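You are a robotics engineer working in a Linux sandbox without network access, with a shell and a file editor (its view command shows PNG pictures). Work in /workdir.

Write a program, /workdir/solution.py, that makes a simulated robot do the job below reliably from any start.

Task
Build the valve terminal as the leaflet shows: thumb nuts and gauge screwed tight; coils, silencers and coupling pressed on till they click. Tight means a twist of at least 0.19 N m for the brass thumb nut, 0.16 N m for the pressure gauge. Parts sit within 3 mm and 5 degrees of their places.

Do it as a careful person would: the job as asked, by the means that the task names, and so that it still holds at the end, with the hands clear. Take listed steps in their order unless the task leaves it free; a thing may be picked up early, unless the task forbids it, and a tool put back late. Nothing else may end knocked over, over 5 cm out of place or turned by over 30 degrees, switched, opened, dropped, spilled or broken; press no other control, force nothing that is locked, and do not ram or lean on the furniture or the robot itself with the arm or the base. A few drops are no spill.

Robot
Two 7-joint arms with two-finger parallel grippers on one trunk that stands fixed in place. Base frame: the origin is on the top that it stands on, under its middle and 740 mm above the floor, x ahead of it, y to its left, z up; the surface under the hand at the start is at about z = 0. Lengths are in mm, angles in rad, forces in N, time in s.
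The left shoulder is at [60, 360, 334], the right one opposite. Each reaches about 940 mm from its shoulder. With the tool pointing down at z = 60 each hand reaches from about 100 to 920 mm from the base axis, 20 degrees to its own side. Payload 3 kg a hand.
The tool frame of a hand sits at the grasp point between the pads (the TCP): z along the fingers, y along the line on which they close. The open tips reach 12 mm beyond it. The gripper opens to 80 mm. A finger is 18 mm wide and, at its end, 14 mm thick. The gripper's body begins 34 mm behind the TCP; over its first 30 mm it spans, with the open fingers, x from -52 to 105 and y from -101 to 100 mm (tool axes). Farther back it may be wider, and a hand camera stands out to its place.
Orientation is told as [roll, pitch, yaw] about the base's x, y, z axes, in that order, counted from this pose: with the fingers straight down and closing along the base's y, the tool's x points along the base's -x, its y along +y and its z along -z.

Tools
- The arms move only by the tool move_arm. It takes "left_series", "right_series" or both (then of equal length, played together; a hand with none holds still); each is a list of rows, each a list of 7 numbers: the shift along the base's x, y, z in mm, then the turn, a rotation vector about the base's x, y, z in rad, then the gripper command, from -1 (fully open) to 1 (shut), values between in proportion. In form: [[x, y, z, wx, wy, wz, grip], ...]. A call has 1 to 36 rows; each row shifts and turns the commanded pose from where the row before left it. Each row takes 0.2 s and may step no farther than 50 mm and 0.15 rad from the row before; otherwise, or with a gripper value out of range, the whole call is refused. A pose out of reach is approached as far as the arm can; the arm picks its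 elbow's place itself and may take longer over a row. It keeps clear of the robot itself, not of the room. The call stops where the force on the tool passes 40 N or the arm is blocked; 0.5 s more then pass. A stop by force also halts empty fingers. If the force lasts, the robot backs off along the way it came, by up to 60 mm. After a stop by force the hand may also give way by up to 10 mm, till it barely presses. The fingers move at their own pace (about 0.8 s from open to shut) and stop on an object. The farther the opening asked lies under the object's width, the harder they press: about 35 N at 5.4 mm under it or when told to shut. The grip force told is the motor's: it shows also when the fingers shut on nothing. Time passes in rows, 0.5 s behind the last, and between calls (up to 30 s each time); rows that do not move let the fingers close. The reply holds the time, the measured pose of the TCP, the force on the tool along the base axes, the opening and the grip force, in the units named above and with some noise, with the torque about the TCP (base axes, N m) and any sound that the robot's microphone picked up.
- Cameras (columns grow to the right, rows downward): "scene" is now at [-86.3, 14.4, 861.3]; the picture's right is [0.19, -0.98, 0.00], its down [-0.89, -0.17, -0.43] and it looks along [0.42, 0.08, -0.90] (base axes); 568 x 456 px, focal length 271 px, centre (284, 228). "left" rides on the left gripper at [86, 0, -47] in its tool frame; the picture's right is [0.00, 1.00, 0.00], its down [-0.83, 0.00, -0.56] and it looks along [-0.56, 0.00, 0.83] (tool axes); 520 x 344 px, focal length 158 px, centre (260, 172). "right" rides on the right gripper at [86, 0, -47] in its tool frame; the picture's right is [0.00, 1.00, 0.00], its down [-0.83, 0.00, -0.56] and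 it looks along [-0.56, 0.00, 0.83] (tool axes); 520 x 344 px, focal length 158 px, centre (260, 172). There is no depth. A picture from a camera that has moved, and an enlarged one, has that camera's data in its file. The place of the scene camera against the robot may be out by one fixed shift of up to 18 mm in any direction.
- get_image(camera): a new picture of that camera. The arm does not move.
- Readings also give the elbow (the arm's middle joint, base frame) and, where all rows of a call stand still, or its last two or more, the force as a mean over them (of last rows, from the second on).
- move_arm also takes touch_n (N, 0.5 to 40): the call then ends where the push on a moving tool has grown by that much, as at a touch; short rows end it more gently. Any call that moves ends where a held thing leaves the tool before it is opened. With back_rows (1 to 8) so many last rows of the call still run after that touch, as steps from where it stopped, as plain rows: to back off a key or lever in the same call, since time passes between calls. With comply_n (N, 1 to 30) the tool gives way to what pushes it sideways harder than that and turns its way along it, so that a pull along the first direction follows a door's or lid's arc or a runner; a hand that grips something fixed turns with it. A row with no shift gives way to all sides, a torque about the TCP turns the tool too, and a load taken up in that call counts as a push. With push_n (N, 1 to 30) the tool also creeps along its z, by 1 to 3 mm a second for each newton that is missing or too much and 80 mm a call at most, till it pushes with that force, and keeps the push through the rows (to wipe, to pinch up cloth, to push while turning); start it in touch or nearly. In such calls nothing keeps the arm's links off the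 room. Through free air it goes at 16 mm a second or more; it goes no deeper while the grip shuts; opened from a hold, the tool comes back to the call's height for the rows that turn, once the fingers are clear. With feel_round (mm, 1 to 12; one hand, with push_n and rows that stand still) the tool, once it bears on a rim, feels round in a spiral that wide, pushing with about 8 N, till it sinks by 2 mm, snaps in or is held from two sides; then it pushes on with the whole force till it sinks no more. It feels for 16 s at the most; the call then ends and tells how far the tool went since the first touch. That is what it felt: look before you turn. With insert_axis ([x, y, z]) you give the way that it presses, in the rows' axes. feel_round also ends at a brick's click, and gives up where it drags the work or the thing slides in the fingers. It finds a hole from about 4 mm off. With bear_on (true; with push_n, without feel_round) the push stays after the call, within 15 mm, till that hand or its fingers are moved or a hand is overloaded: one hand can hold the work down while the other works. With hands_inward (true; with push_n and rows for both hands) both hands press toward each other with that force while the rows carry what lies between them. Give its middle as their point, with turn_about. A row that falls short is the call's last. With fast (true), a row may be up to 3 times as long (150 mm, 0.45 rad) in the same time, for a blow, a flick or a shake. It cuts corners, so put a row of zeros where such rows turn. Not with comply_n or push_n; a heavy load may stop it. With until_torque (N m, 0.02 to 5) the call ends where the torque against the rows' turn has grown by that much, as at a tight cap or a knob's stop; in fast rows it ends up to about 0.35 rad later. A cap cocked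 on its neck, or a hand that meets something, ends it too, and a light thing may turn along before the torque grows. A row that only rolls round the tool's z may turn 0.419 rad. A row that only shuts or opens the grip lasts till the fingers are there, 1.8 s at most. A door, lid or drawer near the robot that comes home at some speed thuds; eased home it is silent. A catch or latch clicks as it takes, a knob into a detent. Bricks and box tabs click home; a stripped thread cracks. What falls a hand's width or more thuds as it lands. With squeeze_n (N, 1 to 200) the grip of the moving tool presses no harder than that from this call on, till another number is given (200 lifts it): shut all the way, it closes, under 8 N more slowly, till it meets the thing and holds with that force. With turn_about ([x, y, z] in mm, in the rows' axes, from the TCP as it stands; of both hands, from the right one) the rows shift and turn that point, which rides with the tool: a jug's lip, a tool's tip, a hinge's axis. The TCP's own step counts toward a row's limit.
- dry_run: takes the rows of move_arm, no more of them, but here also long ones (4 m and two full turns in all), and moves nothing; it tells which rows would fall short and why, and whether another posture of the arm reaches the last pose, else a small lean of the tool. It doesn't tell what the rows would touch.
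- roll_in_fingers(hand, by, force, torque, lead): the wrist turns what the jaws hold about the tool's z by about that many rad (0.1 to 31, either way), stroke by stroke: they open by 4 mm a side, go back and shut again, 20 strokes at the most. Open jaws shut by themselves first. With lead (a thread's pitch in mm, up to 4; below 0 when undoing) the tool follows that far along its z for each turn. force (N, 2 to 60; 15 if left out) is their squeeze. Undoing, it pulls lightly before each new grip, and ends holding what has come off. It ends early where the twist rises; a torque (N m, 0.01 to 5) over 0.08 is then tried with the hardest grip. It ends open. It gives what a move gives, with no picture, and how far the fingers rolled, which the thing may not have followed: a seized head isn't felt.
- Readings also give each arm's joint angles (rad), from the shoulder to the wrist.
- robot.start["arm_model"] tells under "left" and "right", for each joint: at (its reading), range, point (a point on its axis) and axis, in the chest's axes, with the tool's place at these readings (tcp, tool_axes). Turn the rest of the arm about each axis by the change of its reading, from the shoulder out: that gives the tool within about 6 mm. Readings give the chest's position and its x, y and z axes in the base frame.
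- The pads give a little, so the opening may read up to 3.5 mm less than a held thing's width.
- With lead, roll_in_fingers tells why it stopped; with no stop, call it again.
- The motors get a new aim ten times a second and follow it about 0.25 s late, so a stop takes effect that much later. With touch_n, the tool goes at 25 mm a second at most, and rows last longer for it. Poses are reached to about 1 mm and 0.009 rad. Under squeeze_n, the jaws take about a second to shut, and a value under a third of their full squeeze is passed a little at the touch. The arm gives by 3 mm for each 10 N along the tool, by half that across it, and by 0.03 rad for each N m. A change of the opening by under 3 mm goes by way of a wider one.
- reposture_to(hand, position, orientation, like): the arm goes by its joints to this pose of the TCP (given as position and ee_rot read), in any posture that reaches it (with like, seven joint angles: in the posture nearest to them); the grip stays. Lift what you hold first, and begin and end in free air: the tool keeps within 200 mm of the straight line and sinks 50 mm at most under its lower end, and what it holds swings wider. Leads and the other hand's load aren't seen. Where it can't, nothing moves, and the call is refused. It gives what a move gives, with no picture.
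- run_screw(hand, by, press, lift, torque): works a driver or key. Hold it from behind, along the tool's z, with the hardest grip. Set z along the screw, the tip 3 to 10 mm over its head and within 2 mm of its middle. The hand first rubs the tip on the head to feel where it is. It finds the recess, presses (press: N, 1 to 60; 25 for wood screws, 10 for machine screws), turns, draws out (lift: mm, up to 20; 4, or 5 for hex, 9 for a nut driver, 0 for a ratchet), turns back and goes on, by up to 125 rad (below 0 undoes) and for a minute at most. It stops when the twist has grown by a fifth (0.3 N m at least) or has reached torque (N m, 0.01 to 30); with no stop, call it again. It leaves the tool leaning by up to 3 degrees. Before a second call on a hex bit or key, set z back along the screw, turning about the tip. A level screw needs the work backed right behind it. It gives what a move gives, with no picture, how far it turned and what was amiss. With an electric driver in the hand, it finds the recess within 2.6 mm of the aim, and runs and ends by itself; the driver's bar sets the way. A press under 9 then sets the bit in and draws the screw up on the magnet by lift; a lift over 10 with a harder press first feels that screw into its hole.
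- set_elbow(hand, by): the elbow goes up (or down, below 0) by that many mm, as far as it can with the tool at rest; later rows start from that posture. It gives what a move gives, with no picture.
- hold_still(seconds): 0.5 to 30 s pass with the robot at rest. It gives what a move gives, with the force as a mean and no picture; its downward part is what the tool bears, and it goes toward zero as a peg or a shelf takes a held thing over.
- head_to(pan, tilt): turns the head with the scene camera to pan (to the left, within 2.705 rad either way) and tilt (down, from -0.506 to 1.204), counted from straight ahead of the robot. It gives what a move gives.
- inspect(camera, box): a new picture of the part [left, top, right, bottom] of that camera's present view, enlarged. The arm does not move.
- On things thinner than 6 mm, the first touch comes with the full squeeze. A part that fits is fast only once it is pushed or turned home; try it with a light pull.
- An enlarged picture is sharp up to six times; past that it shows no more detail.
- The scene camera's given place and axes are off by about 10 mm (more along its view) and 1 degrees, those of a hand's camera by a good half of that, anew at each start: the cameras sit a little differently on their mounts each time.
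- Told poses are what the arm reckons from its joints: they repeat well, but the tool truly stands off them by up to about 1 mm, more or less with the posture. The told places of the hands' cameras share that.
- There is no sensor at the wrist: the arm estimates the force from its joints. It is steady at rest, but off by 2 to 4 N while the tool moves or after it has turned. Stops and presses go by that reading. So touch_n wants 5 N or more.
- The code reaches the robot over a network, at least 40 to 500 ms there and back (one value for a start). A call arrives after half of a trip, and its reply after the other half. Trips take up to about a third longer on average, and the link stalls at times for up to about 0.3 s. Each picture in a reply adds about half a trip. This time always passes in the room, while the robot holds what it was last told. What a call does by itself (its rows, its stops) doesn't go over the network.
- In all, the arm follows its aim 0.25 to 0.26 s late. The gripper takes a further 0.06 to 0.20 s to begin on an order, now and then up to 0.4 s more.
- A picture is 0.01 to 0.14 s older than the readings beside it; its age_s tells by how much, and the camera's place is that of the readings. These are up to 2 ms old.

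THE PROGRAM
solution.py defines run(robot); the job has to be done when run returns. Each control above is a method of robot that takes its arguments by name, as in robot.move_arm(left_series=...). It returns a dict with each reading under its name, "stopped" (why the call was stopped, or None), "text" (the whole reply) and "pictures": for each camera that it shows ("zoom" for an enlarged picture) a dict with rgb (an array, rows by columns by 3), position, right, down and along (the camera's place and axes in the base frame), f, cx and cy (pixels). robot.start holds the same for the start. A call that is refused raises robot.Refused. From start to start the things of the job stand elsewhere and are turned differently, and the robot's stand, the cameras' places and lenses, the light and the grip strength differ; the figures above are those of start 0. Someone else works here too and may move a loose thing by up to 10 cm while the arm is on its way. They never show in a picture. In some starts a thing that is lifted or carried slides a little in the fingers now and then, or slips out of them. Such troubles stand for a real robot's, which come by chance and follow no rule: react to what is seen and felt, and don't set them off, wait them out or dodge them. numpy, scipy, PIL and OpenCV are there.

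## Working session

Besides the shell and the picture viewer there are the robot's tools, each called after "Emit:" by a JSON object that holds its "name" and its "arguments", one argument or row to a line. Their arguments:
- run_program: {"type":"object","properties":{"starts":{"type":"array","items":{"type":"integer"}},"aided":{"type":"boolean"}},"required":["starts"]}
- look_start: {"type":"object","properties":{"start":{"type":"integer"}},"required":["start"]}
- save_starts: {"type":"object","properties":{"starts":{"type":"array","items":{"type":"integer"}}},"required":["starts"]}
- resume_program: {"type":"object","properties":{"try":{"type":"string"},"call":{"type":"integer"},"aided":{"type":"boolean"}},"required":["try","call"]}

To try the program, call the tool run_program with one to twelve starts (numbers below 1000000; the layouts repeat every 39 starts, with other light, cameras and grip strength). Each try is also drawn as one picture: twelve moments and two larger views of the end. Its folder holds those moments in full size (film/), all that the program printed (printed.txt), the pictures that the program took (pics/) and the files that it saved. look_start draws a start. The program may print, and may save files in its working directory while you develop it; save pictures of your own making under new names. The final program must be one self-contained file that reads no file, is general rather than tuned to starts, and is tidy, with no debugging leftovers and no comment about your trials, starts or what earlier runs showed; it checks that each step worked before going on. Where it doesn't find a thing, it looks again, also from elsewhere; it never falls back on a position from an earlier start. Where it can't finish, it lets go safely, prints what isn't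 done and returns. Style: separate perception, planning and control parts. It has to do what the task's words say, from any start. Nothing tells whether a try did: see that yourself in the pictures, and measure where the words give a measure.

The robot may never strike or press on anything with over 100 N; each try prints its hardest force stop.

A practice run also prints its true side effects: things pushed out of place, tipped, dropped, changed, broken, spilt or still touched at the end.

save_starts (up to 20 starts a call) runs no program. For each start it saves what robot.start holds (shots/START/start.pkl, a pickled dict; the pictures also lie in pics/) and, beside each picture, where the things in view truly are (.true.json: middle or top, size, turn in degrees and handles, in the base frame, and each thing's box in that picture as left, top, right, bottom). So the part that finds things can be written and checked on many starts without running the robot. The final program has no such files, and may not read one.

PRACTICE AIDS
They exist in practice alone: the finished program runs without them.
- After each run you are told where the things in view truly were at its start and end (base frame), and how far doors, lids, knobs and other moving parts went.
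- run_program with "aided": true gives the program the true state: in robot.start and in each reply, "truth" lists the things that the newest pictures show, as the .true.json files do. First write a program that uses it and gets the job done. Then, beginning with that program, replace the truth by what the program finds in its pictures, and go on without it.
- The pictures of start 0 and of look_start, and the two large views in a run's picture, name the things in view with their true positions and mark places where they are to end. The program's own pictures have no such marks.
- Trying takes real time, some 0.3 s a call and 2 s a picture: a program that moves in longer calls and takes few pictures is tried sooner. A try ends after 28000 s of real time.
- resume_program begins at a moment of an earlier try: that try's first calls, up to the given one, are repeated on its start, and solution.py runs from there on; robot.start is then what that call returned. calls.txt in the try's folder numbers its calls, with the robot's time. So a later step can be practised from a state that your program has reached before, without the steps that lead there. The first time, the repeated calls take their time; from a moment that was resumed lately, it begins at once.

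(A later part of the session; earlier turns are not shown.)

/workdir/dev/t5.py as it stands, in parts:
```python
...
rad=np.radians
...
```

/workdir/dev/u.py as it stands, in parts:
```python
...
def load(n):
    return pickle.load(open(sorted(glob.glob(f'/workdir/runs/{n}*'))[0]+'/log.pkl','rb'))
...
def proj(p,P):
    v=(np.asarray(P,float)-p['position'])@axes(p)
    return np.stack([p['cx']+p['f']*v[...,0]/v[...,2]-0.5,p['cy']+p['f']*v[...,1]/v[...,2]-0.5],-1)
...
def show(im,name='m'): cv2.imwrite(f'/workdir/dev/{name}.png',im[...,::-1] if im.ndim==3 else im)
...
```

View /workdir/dev/m.png

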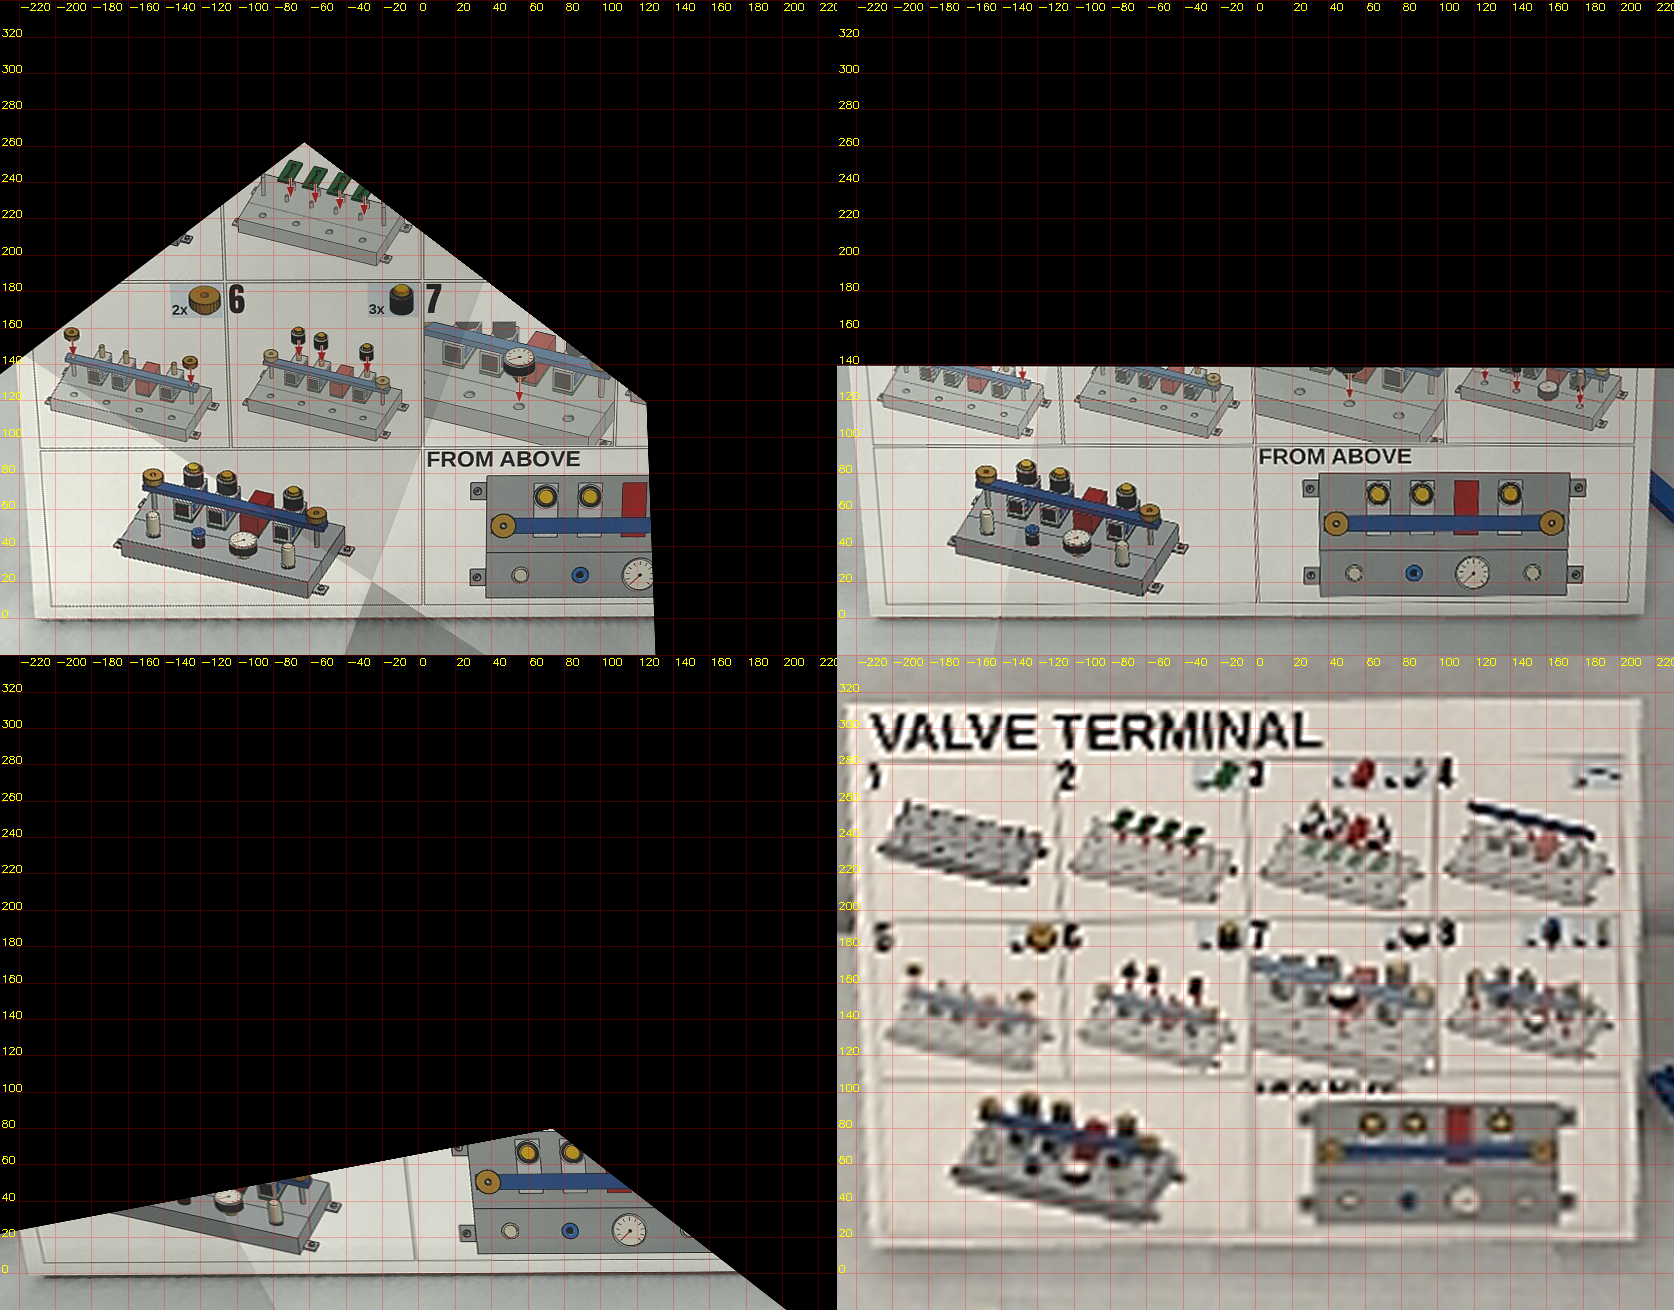

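```bash
mkdir -p /workdir/src && cd /workdir/src && cat > a_geometry.py <<'E'
"""Builds the valve terminal as its leaflet shows.

The file goes from geometry and the models of the things, through perception, planning and control, to the job.
Lengths are in mm and angles in rad. A pose is a 4 x 4 matrix, in the robot's base frame unless told otherwise.
"""
import itertools
from collections import namedtuple

import cv2
import numpy as np
from numpy.linalg import inv, norm
from scipy.optimize import least_squares
from scipy.spatial.transform import Rotation

# ======================================================================================================================
# Geometry
# ======================================================================================================================

PI = np.pi
CORNERS = np.array(list(itertools.product((-1.0, 1.0), repeat=3)))
PALE, DARK, YELLOW, GREEN, RED, BLUE, ANY = range(7)

# A box, or a cylinder along z, given by its middle and half sizes.
Solid = namedtuple("Solid", "round middle half colour")


def box(xs, ys, zs, colour=PALE):
    spans = np.array([xs, ys, zs], float)
    return Solid(False, spans.mean(1), np.ptp(spans, axis=1) / 2, colour)


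def cylinder(radius, zs, colour=PALE, at=(0, 0)):
    return Solid(True, np.array([*at, np.mean(zs)]), np.array([radius, radius, np.ptp(zs) / 2]), colour)


def bevelled(radius, zs, colour, bevel, at=(0, 0)):
    """The two solids of a cylinder whose upper rim is bevelled."""
    return [cylinder(radius, (zs[0], zs[1] - bevel), colour, at), cylinder(radius - bevel, zs, colour, at)]


def disc(radius, z, colour, at=(0, 0)):
    return cylinder(radius, (z - 0.03, z + 0.03), colour, at)


def pose(position=(0, 0, 0), turn=(0, 0, 0)):
    matrix = np.eye(4)
    matrix[:3, :3] = cv2.Rodrigues(np.array(turn, float))[0]
    matrix[:3, 3] = position
    return matrix


def spin(angle):
    return pose(turn=(0, 0, angle))


def moved(frame, shift=(0, 0, 0), turn=(0, 0, 0), about=None):
    """The frame turned about a point (by default its own origin) and shifted, both in the outer axes."""
    about = frame[:3, 3] if about is None else np.asarray(about, float)
    return pose(about + shift, turn) @ pose(-about) @ frame


def raised(frame, height):
    return moved(frame, (0, 0, height))


def carried(frame, points):
    return np.asarray(points, float) @ frame[:3, :3].T + frame[:3, 3]


def difference(start, end):
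    """The shift and the rotation vector that lead from one pose to another."""
    return end[:3, 3] - start[:3, 3], Rotation.from_matrix(end[:3, :3] @ start[:3, :3].T).as_rotvec()


def between(start, end, step=45.0, swing=0.14):
    """Evenly spaced poses from start (left out) to end."""
    shift, turn = difference(start, end)
    count = int(np.ceil(max(norm(shift) / step, norm(turn) / swing, 1e-6)))
    return [moved(start, shift * k / count, turn * k / count) for k in range(1, count + 1)]


def wrapped(angle):
    return (angle + PI) % (2 * PI) - PI


def bearing(vector):
    return np.arctan2(vector[1], vector[0])


def level(angle):
    return np.array([np.cos(angle), np.sin(angle), 0.0])


def unit(vectors):
    return vectors / np.maximum(norm(vectors, axis=-1, keepdims=True), 1e-9)


def angle_between(a, b):
    return np.arccos(np.clip(np.dot(a, b), -1, 1))


def ramp(values, low, high):
    return np.clip((values - low) / (high - low), 0, 1)


def cast(solids, eye, targets):
    """Casts rays from the eye through the targets: how far each gets (1 = its target) and which solid it meets."""
    rays = np.ascontiguousarray((targets - eye).T) + 1e-9
    inverse, flat = 1 / rays, rays[0] ** 2 + rays[1] ** 2
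    reach, met = np.full(len(targets), np.inf), np.full(len(targets), -1)
    for index, solid in enumerate(solids):
        offset = solid.middle - eye
        middles = offset[:, None] * inverse
        halves = solid.half[:, None] * np.abs(inverse)
        if solid.round:
            middles[:2] = (offset[0] * rays[0] + offset[1] * rays[1]) / flat
            room = middles[0] ** 2 - (offset[:2] @ offset[:2] - solid.half[0] ** 2) / flat
            halves[:2] = np.sign(room) * np.sqrt(np.abs(room))
        enter = (middles - halves).max(0)
        hit = (enter < (middles + halves).min(0)) & (enter < reach) & (enter > 0)
        reach[hit], met[hit] = enter[hit], index
    return reach, met


def gaps(solids, points):
    """The distance of each point from the nearest of the solids; below zero inside of one."""
    points = np.ascontiguousarray(points.T)
    least = np.full(points.shape[1], np.inf)
    for solid in solids:
        offset = np.abs(points - solid.middle[:, None])
        if solid.round:
            offset = np.stack([np.hypot(offset[0], offset[1]), offset[2]])
        offset -= solid.half[-len(offset):, None]
        least = np.minimum(least, norm(np.maximum(offset, 0), axis=0) + np.minimum(offset.max(0), 0))
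    return least


def surface(solid, spacing):
    """Points spread over the surface of a solid."""
    axes = [np.linspace(-1, 1, 2 * int(np.ceil(half / spacing)) + 1) for half in solid.half]
    points = np.stack(np.meshgrid(*axes), -1).reshape(-1, 3)
    points = points[np.abs(points).max(1) == 1]
    if solid.round:
        points[:, :2] = unit(points[:, :2]) * np.abs(points[:, :2]).max(1, keepdims=True)
    return solid.middle + points * solid.half


def outline(solid, eye):
    """Points along the edges and the contour of a solid as the eye sees it, and the way that the lines run there."""
    points, ways = [], []

    def line(start, axis):
        count = int(min(solid.half[axis], 24))
        way = np.tile(np.eye(3)[axis], (count, 1))
        points.append(start + way * solid.half[axis] * np.linspace(-1, 1, count + 2)[1:-1, None])
        ways.append(way)

    sides = [(-half, half) if half > 0.1 else (0,) for half in solid.half]
    if solid.round:
        radius, toward = solid.half[0], eye - solid.middle
        angles = np.linspace(0, 2 * PI, int(max(14, PI * radius)), endpoint=False)
        ring = np.stack([np.cos(angles), np.sin(angles), 0 * angles], 1)
        for z in sides[2]:
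            points.append(radius * ring + (0, 0, z))
            ways.append(np.cross((0, 0, 1), ring))
        if norm(toward[:2]) > radius:
            for sign in (-1, 1):
                line(radius * level(bearing(toward) + sign * np.arccos(radius / norm(toward[:2]))), 2)
    else:
        for axis in range(3):
            for start in itertools.product(*[(0,) if k == axis else sides[k] for k in range(3)]):
                line(np.array(start), axis)
    return solid.middle + np.vstack(points), np.vstack(ways)


E
cat > b_things.py <<'E'
# ======================================================================================================================
# The things of the job
# ======================================================================================================================

class Kind:
    """A sort of thing. Its origin is the middle of its underside, and its length lies along x.

    period: the least turn about z after which it looks the same; 0 if it is round.
    rests:  the ways in which it can lie on a level surface, as rotation vectors; the first is the usual one.
    """

    def __init__(self, name, solids, period, rests=((0, 0, 0),), spacing=5.0):
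        self.name, self.solids, self.period = name, solids, period
        self.colours = np.array([solid.colour for solid in solids] + [ANY])
        self.points = np.vstack([surface(solid, spacing) for solid in solids if solid.half.min() > 0.1])
        low, high = self.points.min(0), self.points.max(0)
        self.middle, self.size = (low + high) / 2, high - low
        self.corners = self.middle + CORNERS * self.size / 2
        turns = [pose(turn=turn) for turn in rests]
        self.rests = [raised(turn, -carried(turn, self.points)[:, 2].min()) for turn in turns]


class Part(Kind):
    """A sort of part, and how it is handled.

    widths:   its width between the pads, for each of its axes along which they may close.
    zone:     the stretch of its height on which the pads hold.
    holds:    heights of the grasp point for a grasp from straight above, the best first.
    entry:    how far above its seat it meets the pins, studs or port that it goes on.
    fixing:   "lay", "click" or "screw".
    two_ways: whether it is the same upside down.
    """

    def __init__(self, name, solids, period, rests, widths, zone, holds, entry, fixing="lay", two_ways=False):
        super().__init__(name, solids, period, ((0, 0, 0), *rests))
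        self.widths, self.zone, self.holds = widths, zone, holds
        self.entry, self.fixing, self.two_ways = entry, fixing, two_ways


class Thing:
    """A thing of some kind at some pose; match tells how well it agreed with a picture, from 0 to 1."""

    def __init__(self, kind, frame, match=1.0):
        self.kind, self.pose, self.match = kind, frame, match
        self.middle = carried(frame, kind.middle)

    def points(self):
        return carried(self.pose, self.kind.points)

    def tilt(self):
        return angle_between(self.pose[:3, 2], (0, 0, 1))


LYING, ON_LEFT, ON_RIGHT, UPSIDE_DOWN = (0, PI / 2, 0), (PI / 2, 0, 0), (-PI / 2, 0, 0), (0, PI, 0)

PLATE = Part("seal plate",
             [box((-28, 28), (-12, 12), (0, 4), GREEN)]
             + [disc(radius, 4, ANY, (x, 0)) for x, radius in ((-17, 4), (-8, 2.5), (0, 2.5), (8, 2.5), (17, 4))],
             PI, (), widths={0: 56, 1: 24}, zone=(0, 4), holds=(10.5, 12.8), entry=12, two_ways=True)
VALVE = Part("solenoid valve",
             [box((-28, 28), (-12, 12), (0, 28)), box((-28.03, -27.97), (-9, 9), (5, 23), DARK)]
             + [box((-23, 23), (y - 0.03, y + 0.03), (5, 23), BLUE) for y in (-12, 12)]
             + bevelled(4, (28, 50.5), YELLOW, 1, (14, 0)),
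             2 * PI, (ON_LEFT, ON_RIGHT), widths={0: 56, 1: 24}, zone=(0, 28), holds=(22, 30), entry=8)
BLOCK = Part("blanking block",
             [box((-28, 28), (-12, 12), (0, 28), RED)] + [disc(4, 0, ANY, (x, 0)) for x in (-17, 17)],
             PI, (ON_LEFT, UPSIDE_DOWN), widths={0: 56, 1: 24}, zone=(0, 28), holds=(22, 30), entry=8)
BAR = Part("clamp bar",
           [box((-120, 120), (-8, 8), (0, 8), BLUE)] + [disc(4, 8, ANY, (x, 0)) for x in (-108, 108)],
           PI, (), widths={1: 16}, zone=(0, 8), holds=(13.3,), entry=20, two_ways=True)
NUT = Part("thumb nut",
           [cylinder(7, (0, 5), YELLOW), *bevelled(12.1, (5, 15), YELLOW, 0.5), disc(3.2, 15, ANY), disc(3.2, 0, ANY)],
           0, (UPSIDE_DOWN, LYING), widths={1: 24.5}, zone=(5, 15), holds=(15.5,), entry=12, fixing="screw")
COIL = Part("valve coil",
            bevelled(12.3, (0, 22), DARK, 0.8) + bevelled(8, (22, 26.3), YELLOW, 0.7),
            0, (LYING, UPSIDE_DOWN), widths={1: 24.6}, zone=(0, 22), holds=(18, 23), entry=22.5, fixing="click")
GAUGE = Part("pressure gauge",
             [cylinder(4.7, (0, 18), YELLOW), *bevelled(18, (18, 33), DARK, 1), disc(16, 33, PALE)],
             0, ((0, 0.93, 0), LYING, UPSIDE_DOWN), widths={1: 36}, zone=(18, 33), holds=(36,), entry=6,
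             fixing="screw")
COUPLING = Part("hose coupling",
                [cylinder(4.7, (0, 12)), cylinder(8.5, (12, 28), DARK), cylinder(7, (28, 31.5), BLUE),
                 cylinder(8.5, (31.5, 34), BLUE), disc(4, 34, ANY)],
                0, (LYING, UPSIDE_DOWN), widths={1: 17}, zone=(12, 34), holds=(28, 33), entry=12, fixing="click")
SILENCER = Part("silencer",
                [cylinder(4.7, (0, 12), DARK), cylinder(9, (12, 17), DARK), *bevelled(8, (17, 45), PALE, 1)],
                0, (LYING,), widths={1: 16}, zone=(21, 45), holds=(41,), entry=12, fixing="click")
PARTS = (PLATE, VALVE, BLOCK, BAR, NUT, COIL, GAUGE, COUPLING, SILENCER)

STATIONS, STUDS, PORTS, MANIFOLD_TOP, RAIL_TOP = (66, 22, -22, -66), (108, -108), (90, 30, -30, -90), 28, 10
MANIFOLD = Kind("manifold",
                [box((-92, 36), (-124, 124), (0, 28))]
                + [box((x - 9, x + 9), (-140, 140), (0, 5)) for x in (-76, 20)]
                + [cylinder(3, (28, 40), at=(x, y)) for x in (-17, 17) for y in STATIONS]
                + [cylinder(3, (28, 80), at=(-16, y)) for y in STUDS]
                + [disc(3, 28, DARK, (x, y)) for x in (-8, 0, 8) for y in STATIONS]
                + [disc(6, 28, ANY, (-68, y)) for y in PORTS], 2 * PI, spacing=7)

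# Things that are not part of the terminal: they are told from the parts and kept clear of.
HOLDER = Kind("holder", [box((-100, 100), (-18, 18), (0, 15), DARK)], PI, spacing=7)
CAP = Kind("cylinder cap", [cylinder(20, (0, 14), BLUE), disc(5, 14, ANY)], 0)
CLUTTER = Kind("unknown thing", [cylinder(9, (0, 25), ANY)], 0)
LEAFLET = Kind("leaflet",
               [box((0, 297), (-210, 210), (-25, 0)), box((50, 58), (-151, -50), (-0.03, 0.03), BLUE),
                box((59, 78), (-119, -106), (-0.03, 0.03), RED), box((63, 73), (84, 94), (-0.03, 0.03), RED)]
               + [disc(6.5, 0, YELLOW, (54, y)) for y in (-43, -158)]
               + [disc(4.5, 0, YELLOW, at) for at in ((59, 57), (81, 143))],
               2 * PI, ((0, -1.082, 0),), spacing=14)

# The leaflet's steps in their order: each part and its seat in the manifold's frame.
Step = namedtuple("Step", "part seat")
STEPS = ([Step(PLATE, pose((0, y, 28))) for y in STATIONS]
         + [Step(part, pose((0, y, 32))) for part, y in zip((VALVE, VALVE, BLOCK, VALVE), STATIONS)]
         + [Step(BAR, pose((-16, 0, 60), (0, 0, PI / 2)))]
         + [Step(NUT, pose((-16, y, 68))) for y in STUDS]
         + [Step(COIL, pose((14, STATIONS[k], 60))) for k in (0, 1, 3)]
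         + [Step(GAUGE, pose((-68, PORTS[2], 22))), Step(COUPLING, pose((-68, PORTS[1], 16)))]
         + [Step(SILENCER, pose((-68, PORTS[k], 16))) for k in (0, 3)])
TIGHT = {NUT: 0.19, GAUGE: 0.16}
THREAD_PITCH = 1.0

# The gripper in its tool frame.
TIP = 12.0
HAND_BODY = [box((-23, 23), (-101, 101), (-100, -34)), box((-52, 0), (-16, 16), (-100, -45)),
             box((0, 105), (-17, 17), (-90, -62)), box((68, 98), (-17, 17), (-70, -43)),
             cylinder(48, (-260, -100))]


def fingers(opening):
    inner = opening / 2
    return [box((-width, width), (side * inner, side * (inner + thickness)), zs)
            for side in (-1, 1) for width, thickness, zs in ((9, 14, (-8, TIP)), (10, 20, (-20, -8)),
                                                             (11, 27, (-36, -20)))]


E
cat > c_perception.py <<'E'
# ======================================================================================================================
# Perception
# ======================================================================================================================

def colour_shares(colours):
    """How much each colour (1 = the table's grey) is pale, dark, yellow, green, red and blue, along a new first axis."""
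    hsv = cv2.cvtColor(colours.reshape(-1, 1, 3).astype(np.float32), cv2.COLOR_RGB2HSV)
    hue, saturation, value = hsv.reshape(-1, 3).T
    vivid = ramp(saturation, 0.25, 0.42) * ramp(saturation * value, 0.07, 0.15)
    dark = (1 - vivid) * (1 - ramp(value, 0.3, 0.5))
    hues = [vivid * ((hue - low) % 360 < width) for low, width in ((22, 58), (80, 100), (290, 92), (180, 110))]
    return np.stack([1 - vivid - dark, dark, *hues]).reshape(6, *colours.shape[:-1])


def camera_pose(picture):
    """Where a picture says that it was taken from: x to its right, y down, z along the view."""
    frame = pose(picture["position"])
    axes = np.array([picture["right"], picture["down"], picture["along"]], float).T
    frame[:3, :3] = Rotation.from_matrix(axes).as_matrix()
    return frame


class View:
    """A picture with its camera. Screens, (solids, pose) each, are the parts of the robot that stand in the way."""

    def __init__(self, picture, correction, screens):
        self.told = camera_pose(picture)
        self.pose = self.told @ correction
        self.focal, self.centre = picture["f"], np.array([picture["cx"], picture["cy"]]) - 0.5
        rgb = cv2.GaussianBlur(np.asarray(picture["rgb"], np.float32), (0, 0), 0.6)
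        coarse = rgb[2::4, 2::4]
        pixels = np.indices(coarse.shape[:2])[::-1].reshape(2, -1).T * 4 + 2
        targets = carried(self.pose, np.c_[pixels - self.centre, np.full(len(pixels), self.focal)])
        free = np.ones(len(pixels), bool)
        for solids, frame in screens:
            free &= cast(solids, carried(inv(frame), self.pose[:3, 3]), carried(inv(frame), targets))[1] < 0
        free = cv2.erode(free.reshape(coarse.shape[:2]).astype(np.uint8), np.ones((3, 3), np.uint8))
        grey = (free > 0) & (coarse.min(2) > 0.72 * coarse.max(2)) & (coarse.min(2) > 45)
        table = np.median(coarse[grey], axis=0) if grey.sum() > 50 else np.full(3, 150, np.float32)
        self.layers = np.dstack([rgb / table, cv2.resize(free, rgb.shape[1::-1], interpolation=cv2.INTER_NEAREST)])

    def sample(self, points):
        """The colours at a grid of points in the room, and whether the picture shows each."""
        local = carried(inv(self.pose), points)
        pixels = self.centre + self.focal * local[..., :2] / np.maximum(local[..., 2:], 1e-3)
        values = cv2.remap(self.layers, np.clip(pixels, -9, 9999).astype(np.float32), None, cv2.INTER_LINEAR)
        return values[..., :3], values[..., 3] > 0.99


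# Edges of a model that were looked for in a picture: the points (in the model's frame), the normals of the planes
# through the eye in which the picture has them, their weights (0 where none was found), and a pixel's size there.
Edges = namedtuple("Edges", "points normals weights grain")


def expected_edges(kind, eye, grain):
    """The points of a model at which the eye should see a change of colour, the way along and the way across the
    edge at each, and the colours on both sides."""
    lines = [outline(solid, eye) for solid in kind.solids]
    points, ways = (np.vstack(column) for column in zip(*lines))
    on_box = np.concatenate([np.full(len(line[0]), not solid.round) for solid, line in zip(kind.solids, lines)])
    across = unit(np.cross(points - eye, ways))
    offsets = np.array([-2 * grain, -0.08, 0, 0.08, 2 * grain])
    reach, met = cast(kind.solids, eye, (points + offsets[:, None, None] * across).reshape(-1, 3))
    reach, met = reach.reshape(5, -1), met.reshape(5, -1)
    colours = kind.colours[met]
    keep = ((1 - reach[2]) * norm(points - eye, axis=1) < 0.4) & (colours[0] == colours[1]) & (colours[3] == colours[4])
    keep &= (colours[1] != colours[3]) | on_box
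    return points[keep], ways[keep], across[keep], colours[1, keep], colours[3, keep]


def find_edges(view, kind, frame, reach):
    """Looks for the edges of a model within some reach of where its pose puts them."""
    eye = carried(inv(frame), view.pose[:3, 3])
    grain = max(carried(inv(view.pose) @ frame, kind.middle)[2], 40) / view.focal
    points, ways, across, before, behind = expected_edges(kind, eye, grain)
    step = max(0.7 * grain, reach / 14)
    count = int(max(reach / step, 3)) + 5
    offsets = np.arange(-count, count + 1) * step
    lines = points[:, None] + offsets[:, None] * across[:, None]
    samples = [view.sample(carried(frame, lines + aside * ways[:, None])) for aside in (-0.4, 0, 0.4)]
    colours, shown = np.mean([sample[0] for sample in samples], 0), samples[1][1]

    def likeness(wanted, other):
        shares = np.concatenate([colour_shares(colours), np.ones((1, *shown.shape))])
        rows = np.arange(len(points))
        unlike = np.where(((wanted == ANY) & (other != PALE))[:, None], 1 - 0.6 * shares[other, rows], 1)
        return shares[wanted, rows] * unlike * shown

    slope = norm(colours[:, 5:-1] + colours[:, 4:-2] - colours[:, 2:-4] - colours[:, 1:-5], axis=2) / 2
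    left, middle, right = slope[:, :-2], slope[:, 1:-1], slope[:, 2:]
    contrast = middle / (colours[:, 4:-4].max(2) + 0.2)
    fitting = likeness(before, behind)[:, 1:-7] * likeness(behind, before)[:, 7:-1]
    merit = fitting * np.sqrt(np.minimum(contrast, 1)) * (1 - 0.5 * np.abs(offsets[4:-4]) / offsets[-5])
    merit *= (middle >= left) & (middle > right) & (contrast > 0.07) & (fitting > 0.15)
    best = (np.arange(len(points)), merit.argmax(1))
    peak = (left[best] - right[best]) / np.minimum(2 * (left[best] - 2 * middle[best] + right[best]), -1e-6)
    found = points + (offsets[4:-4][best[1]] + np.clip(peak, -0.5, 0.5) * step)[:, None] * across
    faint = (before == behind) | (np.isin(before, (PALE, ANY)) & np.isin(behind, (PALE, ANY)))
    weights = (merit[best] > 0) * np.where(faint, 0.4, 1.0)
    keep = shown[:, count - 3:count + 4].all(1)
    return Edges(points[keep], unit(np.cross(found - eye, ways))[keep] @ frame[:3, :3].T, weights[keep], grain)


def fit_pose(views, thing, leeway, axes=np.eye(3), reach=4.0):
    """Refines the pose of a thing until its edges lie on those of the pictures.

    leeway: how far it may be off, as three shifts and three turns along the given axes.
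    """
    kind, frame, leeway = thing.kind, thing.pose, np.array(leeway, float)
    change = np.zeros(6)
    for search in (reach, reach, reach / 2, 1.2, 0.8):
        edges = [find_edges(view, kind, frame, search) for view in views]
        points, normals, weights = (np.concatenate([each[k] for each in edges]) for k in range(3))
        if np.count_nonzero(weights) < 10:
            return Thing(kind, thing.pose, 0.0)
        eyes = np.concatenate([each.normals @ view.pose[:3, 3] for each, view in zip(edges, views)])
        tolerance = max(0.35, max(each.grain for each in edges))
        for scale in np.geomspace(max(search, tolerance), max(search / 4, 0.6 * tolerance), 5):
            placed = carried(frame, points)
            misses = np.sum(normals * placed, 1) - eyes
            slopes = np.c_[normals @ axes, np.cross(placed - carried(frame, kind.middle), normals) @ axes]
            trust = weights / (1 + (misses / scale) ** 2) ** 2 / tolerance ** 2
            change -= np.linalg.solve(slopes.T * trust @ slopes + np.diag(leeway ** -2),
                                      slopes.T * trust @ misses + change / leeway ** 2)
            frame = moved(thing.pose, axes @ change[:3], axes @ change[3:], thing.middle)
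    return Thing(kind, frame, np.mean((weights > 0) * (1 - ramp(np.abs(misses), tolerance, 2 * tolerance))))


class Ground:
    """Pictures from one place, laid flat on a level plane as a map of colours in which things are recognised."""

    CELL = 1.25
    HALO, RIM = 6, 12  # the layers of merit behind those of the six colours
    NUDGES = np.array(list(itertools.product(range(-3, 4), repeat=2)))

    def __init__(self, views, low, high, height=0.0):
        self.eye, self.low, self.height = views[0].pose[:3, 3], np.array(low[:2], float), height
        self.shape = tuple(np.ceil((np.array(high[:2]) - self.low) / self.CELL).astype(int))
        colours, self.shown = np.ones((*self.shape, 3), np.float32), np.zeros(self.shape, bool)
        rims = np.zeros(self.shape, np.float32)
        points = self.point(np.moveaxis(np.indices(self.shape), 0, -1))
        for view in views:
            tile, shown = view.sample(points)
            bright = np.log(tile.max(2) + 0.2)
            slope = np.hypot(cv2.Sobel(bright, -1, 1, 0), cv2.Sobel(bright, -1, 0, 1))
            colours[shown], rims[shown] = tile[shown], (slope * ~self.widened(~shown, 3))[shown]
            self.shown |= shown
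        self.shares = colour_shares(colours)
        self.merit = np.concatenate([2 * self.shares - 1, -0.8 * self.shares,
                                     [cv2.blur(ramp(rims, 0.1, 0.5), (2, 2)) * 0.6 - 0.2]]) * self.shown
        self.merit[PALE] = 0.7 * (self.shares[PALE] - 1) * self.shown
        self.open = self.shown.copy()

    def point(self, cells):
        cells = np.asarray(cells)
        return np.concatenate([self.low + cells * self.CELL, np.full((*cells.shape[:-1], 1), self.height)], -1)

    def along_sight(self, points, z):
        """Where the lines of sight through the points cross a height."""
        rays = points - self.eye
        return self.eye + rays * (z - self.eye[2]) / np.minimum(rays[..., 2:], -1)

    def widened(self, mask, by):
        size = 2 * round(by / self.CELL) + 1
        return cv2.dilate(mask.astype(np.uint8), cv2.getStructuringElement(cv2.MORPH_ELLIPSE, (size, size))) > 0

    def render(self, thing):
        """The cells around a thing, the solid that each shows (-1 for none), and the height at which it does."""
        corners = (self.along_sight(carried(thing.pose, thing.kind.corners), self.height)[:, :2] - self.low) / self.CELL
        low = np.clip(corners.min(0) - 4, 0, np.array(self.shape) - 1).astype(int)
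        high = np.clip(corners.max(0) + 5, low + 1, self.shape).astype(int)
        cells = np.moveaxis(np.indices(high - low), 0, -1) + low
        back = inv(thing.pose)
        reach, met = cast(thing.kind.solids, carried(back, self.eye), carried(back, self.point(cells).reshape(-1, 3)))
        return cells, met.reshape(high - low), (self.eye[2] + reach * (self.height - self.eye[2])).reshape(high - low)

    def explain(self, thing, margin=2.5):
        """Marks what a known thing covers, so that nothing else is recognised in it."""
        cells, met, _ = self.render(thing)
        rows, columns = cells[self.widened(met >= 0, margin)].T
        self.open[rows, columns] = False
        self.merit[:, rows, columns] = 0

    def score(self, thing, seed=None):
        """Slides a thing to where it covers its own colours best, beginning with its patch of the seed's colour on
        the seed. Gives the area that it explains there, and the thing."""
        cells, met, heights = self.render(thing)
        colours, body = thing.kind.colours[met], met >= 0
        vivid = (colours != PALE) & (colours != ANY)
        anchor = vivid if seed is None else colours == seed.colour
        if anchor.sum() < 6 or (seed and anchor.sum() > 5 * seed.area):
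            return 0.0, Thing(thing.kind, thing.pose, 0.0)
        outside = ~self.widened(body, 1.3)
        masks = [(colour, colours == colour) for colour in set(thing.kind.colours) - {ANY}]
        masks += [(self.HALO + colour, self.widened(mask, 3.8) & outside) for colour, mask in masks if colour != PALE]
        masks.append((self.RIM, body & self.widened(~body, 1.3)))
        spots = np.vstack([cells[mask] for _, mask in masks])
        layers = np.concatenate([np.full(mask.sum(), layer) for layer, mask in masks])
        shift = np.round(seed.cell - cells[anchor].mean(0)).astype(int) if seed else np.zeros(2, int)
        for _ in range(25):
            inside = ((spots + shift >= 3) & (spots + shift < np.array(self.shape) - 3)).all(1)
            places = (spots[inside] + shift) @ (self.shape[1], 1)
            totals = self.merit.take(layers[inside] * self.shown.size + places
                                     + (self.NUDGES @ (self.shape[1], 1))[:, None]).sum(1)
            nudge = self.NUDGES[np.argmax(totals - 0.05 * norm(self.NUDGES, axis=1))]
            shift = shift + nudge
            if np.abs(nudge).max() < 3 or totals.max() < 0:
                break
        visible = self.open.take(places[(layers[inside] > PALE) & (layers[inside] < self.HALO)]).sum()
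        nearness = (self.eye[2] - heights[vivid].mean()) / (self.eye[2] - self.height)
        frame = moved(thing.pose, (*(shift * self.CELL * nearness), 0))
        return totals.max(), Thing(thing.kind, frame, totals.max() / (max(visible, 0.5 * vivid.sum()) + 20))

    def polish(self, thing, swing):
        """The best score of a thing over ever finer turns about the vertical."""
        best = self.score(thing)
        while swing * thing.kind.size.max() > 2:
            tries = [moved(best[1].pose, turn=(0, 0, turn), about=best[1].middle) for turn in (-swing, swing)]
            best = max([best] + [self.score(Thing(thing.kind, frame)) for frame in tries], key=lambda each: each[0])
            swing /= 2
        return best

    def seeds(self, colour):
        """The patches of a colour that nothing explains yet, the largest first. Long thin yellow ones are tape."""
        mask = (self.shares[colour] > 0.5) & self.open
        masks = [mask]
        if colour == YELLOW:
            thick = self.widened(~self.widened(~(mask | self.holes(mask)), 6.3), 6.3)
            masks = [thick, mask & ~self.widened(thick, 1.3)]
        seeds = []
        for thin, mask in enumerate(masks):
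            count, labels, stats, _ = cv2.connectedComponentsWithStats(mask.astype(np.uint8))
            for label, (left, top, width, height, area) in zip(range(1, count), stats[1:]):
                if area >= 12 and not (thin and max(width, height) * self.CELL > 60):
                    cells = np.argwhere(labels[top:top + height, left:left + width] == label) + (top, left)
                    way = bearing(np.linalg.eigh(np.cov(cells.T))[1][:, 1])
                    seeds.append(Seed(colour, cells.mean(0), way, area, cells))
        return sorted(seeds, key=lambda seed: -seed.area)

    def holes(self, mask):
        _, labels, stats, _ = cv2.connectedComponentsWithStats((~mask).astype(np.uint8), connectivity=4)
        return stats[labels, cv2.CC_STAT_AREA] * self.CELL ** 2 < 200

    def readings(self, seed, kinds, floors):
        """What a patch may be: for each kind and way of resting, the score and the thing; the best first."""
        readings = []
        for kind in kinds:
            if seed.colour not in kind.colours:
                continue
            heights = (RAIL_TOP, *floors) if kind is PLATE else floors
            for order, (floor, rest) in enumerate(itertools.product(heights, kind.rests)):
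                period = kind.period if abs(rest[2, 2]) > 0.99 else 2 * PI
                spot = self.along_sight(self.point(seed.cell), floor + kind.middle[2])
                tries = [self.score(Thing(kind, pose((*spot[:2], floor), (0, 0, seed.way + yaw)) @ rest), seed)
                         for yaw in np.arange(0, max(period - 0.1, 0.1), PI / 6)]
                thing = max(tries, key=lambda each: each[0])[1]
                if thing.match > 0.15:
                    area, thing = self.polish(thing, PI / 12 if period else 0)
                    readings.append((area * (0.9 if order else 1.0), thing))
        return sorted(readings, key=lambda each: -each[0])

    def recognise(self, kinds, floors=(0,)):
        """Goes through the coloured patches and gives, for each thing found, its likely readings."""
        found, strange = [], []
        for colour in (GREEN, RED, BLUE, YELLOW, DARK):
            for seed in self.seeds(colour)[:25]:
                if self.open[tuple(seed.cells.T)].mean() < 0.4:
                    continue
                readings = [each for each in self.readings(seed, kinds, floors) if each[1].match > 0.42]
                if readings:
                    found.append([thing for area, thing in readings if area > 0.7 * readings[0][0]])
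                    self.explain(readings[0][1])
                else:
                    strange.append(seed)
        for seed in strange:
            if seed.area > 60 and self.open[tuple(seed.cells.T)].mean() > 0.6:
                found.append([Thing(CLUTTER, pose((*self.along_sight(self.point(seed.cell), 10)[:2], 0)), 0.0)])
        return found


# A patch of one colour in a Ground: its middle cell, the bearing of its length, its area and all its cells.
Seed = namedtuple("Seed", "colour cell way area cells")


def find_manifold(views, low, high, yaws):
    """Finds the manifold by the dark dots of its stations and its ports. None if it does not show."""
    ground = Ground(views, low, high, MANIFOLD_TOP)
    dark = (1 - ground.shares[PALE] - 2 * ground.shares[YELLOW:].sum(0)) * ground.shown
    dots = cv2.GaussianBlur(dark, (0, 0), 2.0) - 2 * cv2.GaussianBlur(np.abs(dark), (0, 0), 8.0)
    dots = np.clip(dots / 0.12, -1, 1).astype(np.float32)
    spots = [solid.middle for solid in MANIFOLD.solids if solid.colour != PALE]
    best = Thing(MANIFOLD, pose(), 0.0)
    for yaw, scale in itertools.product(yaws, (0.97, 1.0, 1.03)):
        total = np.zeros(ground.shape, np.float32)
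        for row, column in carried(spin(yaw), spots)[:, :2] * scale / ground.CELL:
            total += np.roll(dots, (-round(row), -round(column)), (0, 1))
        if total.max() / len(spots) > best.match:
            middle = ground.point(np.unravel_index(total.argmax(), ground.shape))
            best = Thing(MANIFOLD, pose((*middle[:2], 0), (0, 0, yaw)), total.max() / len(spots))
    return best if best.match > 0.35 else None


def find_leaflet(ground, manifold):
    """Finds the leaflet behind the manifold by the coloured parts in its pictures. None if it does not show."""
    tries = []
    for seed in ground.seeds(BLUE):
        spot = ground.along_sight(ground.point(seed.cell), 48)
        if carried(inv(manifold), spot)[0] > 140 and seed.area > 200:
            for yaw in (-0.08, 0, 0.08):
                turn = spin(bearing(manifold[:3, 0]) + yaw)
                frame = pose((*spot[:2], 0)) @ turn @ pose((-25, 100, 0)) @ raised(LEAFLET.rests[0], -11.7)
                tries.append(ground.score(Thing(LEAFLET, frame), seed))
    thing = ground.polish(max(tries, key=lambda each: each[0])[1], 0.04)[1] if tries else None
    return thing if thing and thing.match > 0.35 else None


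def calibrate(views, sightings, manifold, manifold_leeway):
    """Fits the camera's place on its mount, and the manifold's pose, to the dots in some views of it.

    Gives the correction to the told pose of the camera, the manifold's pose, and the share of the dots' edges that
    then agree with the pictures.
    """
    leeway = np.array([10, 10, 10, 0.015, 0.015, 0.015, manifold_leeway, manifold_leeway, manifold_leeway / 200])
    dots = np.array([solid.middle for solid in MANIFOLD.solids if solid.colour == DARK])

    def unpack(values):
        return pose(values[:3], values[3:6]), moved(manifold, (*values[6:8], 0), (0, 0, values[8]))

    def misses(values, matches):
        correction, frame = unpack(values)
        return np.concatenate([np.sum(normals * carried(inv(view.told @ correction) @ frame, points), 1) / grain
                               for view, (points, normals, grain) in zip(views, matches)] + [values / leeway / 2])

    def rough_match(view, sighting):
        sights = carried(inv(view.pose) @ sighting, dots)
        return np.tile(dots, (2, 1)), np.vstack([unit(np.cross(sights, way)) for way in np.eye(3)[:2]]), 4.0

    def edge_match(view, frame, reach):
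        edges = find_edges(view, MANIFOLD, frame, reach)
        keep = edges.weights == 1
        return edges.points[keep], edges.normals[keep] @ view.pose[:3, :3], edges.grain

    values, matches = np.zeros(9), [rough_match(*each) for each in zip(views, sightings)]
    for reach in (3.0, 2.0, 1.0, 1.0):
        values = least_squares(misses, values, x_scale=leeway, loss="soft_l1", args=(matches,)).x
        correction, frame = unpack(values)
        for view in views:
            view.pose = view.told @ correction
        matches = [edge_match(view, frame, reach) for view in views]
    agreeing = np.sum(np.abs(misses(values, matches)[:-9]) < 0.8)
    return correction, frame, agreeing / (14 * len(dots) * len(views))


E
cat > /workdir/dev/v.py <<'E'
import sys,time,glob
from u import load,show,grid,cam,pickle
for f in sorted(glob.glob('/workdir/src/[a-f]_*.py')): exec(compile(open(f).read(),f,'exec'))
def draw(im,view,thing,col=(255,0,255),sc=1,label=True):
    eye=carried(inv(thing.pose),view.pose[:3,3])
    P=carried(inv(view.pose)@thing.pose,expected_edges(thing.kind,eye,.05)[0]) if thing.kind is not CLUTTER else carried(inv(view.pose),thing.points()[::5])
    P=P[P[:,2]>1]
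    if not len(P): return
    uv=(view.centre+view.focal*P[:,:2]/P[:,2:]+.5)*sc-.5
    for u,v in np.round(uv).astype(int):
        if 0<=u<im.shape[1] and 0<=v<im.shape[0]: im[v,u]=col
    if label: cv2.putText(im,f'{thing.kind.name.split()[-1]} {thing.match:.2f}'+(f' t{thing.tilt():.1f}' if thing.tilt()>.1 else ''),(int(uv[:,0].min()),int(uv[:,1].max())+10),0,.38,(255,0,0),1,cv2.LINE_AA)
def desc(t): return f'{t.kind.name.split()[-1]}({t.middle[0]:.1f},{t.middle[1]:.1f},{t.middle[2]:.1f} y{np.degrees(bearing(t.pose[:3,0])):.1f} t{np.degrees(t.tilt()):.1f} m{t.match:.2f})'
E
cd /workdir/dev; cat > p1.py <<'E'
from v import *
L=load('004')
print([(i,p['tag'],p['f'],np.round(p['poses']['right'][0])) for i,p in enumerate(L[:16])])
for idx in ([i for i in range(16) if L[i]['f']<200],[i for i in range(16) if L[i]['f']>200]):
    t=time.time()
    V=[View(L[i],np.eye(4),[(fingers(80)+HAND_BODY[:1],pose(L[i]['poses']['right'][0])@np.block([[L[i]['poses']['right'][1],np.zeros((3,1))],[np.zeros((1,3)),1]]))]) for i in idx]
    S=[find_manifold([v],(200,-80),(460,280),(-.03,0,.03)) for v in V]
    print([s and desc(s) for s in S],time.time()-t)
    k=[i for i,s in enumerate(S) if s]
    for kk in (k,k[:4],k[-4:]):
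        for v in V: v.pose=v.told
        c,m,a=calibrate([V[i] for i in kk],[S[i].pose for i in kk],S[k[0]].pose,30)
        print(*difference(np.eye(4),c),m[:3,3],bearing(m[:3,0]),a,time.time()-t)
E
python3 p1.py
```

```text
[(0, 'full', 158.0, array([322., 106., 120.])), (1, 'base', 252.8, array([322., 106., 120.])), (2, 'full', 158.0, array([362., 164., 100.])), (3, 'base', 252.8, array([362., 164., 100.])), (4, 'full', 158.0, array([362.,  45., 100.])), (5, 'base', 252.8, array([362.,  45., 100.])), (6, 'full', 158.0, array([273., 106., 220.])), (7, 'base', 410.9, array([273., 106., 220.])), (8, 'full', 158.0, array([332., 104., 130.])), (9, 'base', 252.8, array([332., 104., 130.])), (10, 'full', 158.0, array([332., 105., 130.])), (11, 'base', 252.8, array([332., 105., 130.])), (12, 'full', 158.0, array([332., 106., 130.])), (13, 'base', 252.8, array([332., 106., 130.])), (14, 'full', 158.0, array([332., 105., 130.])), (15, 'base', 252.8, array([332., 105., 130.]))]
['manifold(332.0,97.5,40.0 y0.0 t0.0 m0.86)', 'manifold(332.0,96.2,40.0 y0.0 t0.0 m0.91)', 'manifold(332.0,98.8,40.0 y0.0 t0.0 m0.91)', 'manifold(325.8,97.5,40.0 y0.0 t0.0 m0.44)', 'manifold(332.0,102.5,40.0 y0.0 t0.0 m1.00)', 'manifold(330.8,105.0,40.0 y0.0 t0.0 m0.99)', 'manifold(328.2,93.8,40.0 y0.0 t0.0 m0.92)', 'manifold(324.5,96.2,40.0 y0.0 t0.0 m1.00)'] 0.3753352165222168
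[ 2.235 -2.496  1.169] [0.005 0.003 0.002] [355.359 100.151   0.   ] 0.0007460516547369434 0.7991071428571429 0.95418381690979
[-0.067 -1.156  1.981] [0.006 0.003 0.002] [356.756  97.978   0.   ] 0.0004456516155349121 0.6785714285714286 1.2667872905731201
[ 2.533 -2.138  0.949] [0.007 0.001 0.001] [355.392 100.157   0.   ] 0.0009718493430672363 0.9002976190476191 1.564760446548462
['manifold(333.2,98.8,40.0 y0.0 t0.0 m0.89)', 'manifold(330.8,96.2,40.0 y0.0 t0.0 m0.89)', 'manifold(330.8,98.8,40.0 y0.0 t0.0 m0.95)', 'manifold(333.2,97.5,40.0 y0.0 t0.0 m0.91)', 'manifold(332.0,102.5,40.0 y0.0 t0.0 m0.94)', 'manifold(329.5,104.6,40.0 y-1.7 t0.0 m1.00)', 'manifold(328.2,93.8,40.0 y0.0 t0.0 m0.92)', 'manifold(324.5,95.0,40.0 y0.0 t0.0 m1.00)'] 0.33675599098205566
[ 2.263 -2.351  1.121] [0.006 0.002 0.002] [355.367 100.123   0.   ] 0.00014842252933102348 0.9412202380952381 0.940805196762085
[-4.251 -2.818  0.839] [0.006 0.002 0.002] [354.801  93.584   0.   ] 8.647128145266114e-05 0.8928571428571429 1.2741928100585938
[ 0.788 -2.25   0.985] [ 0.006  0.012 -0.013] [355.478 100.547   0.   ] 0.01848204136132236 0.9910714285714286 1.6010570526123047
```

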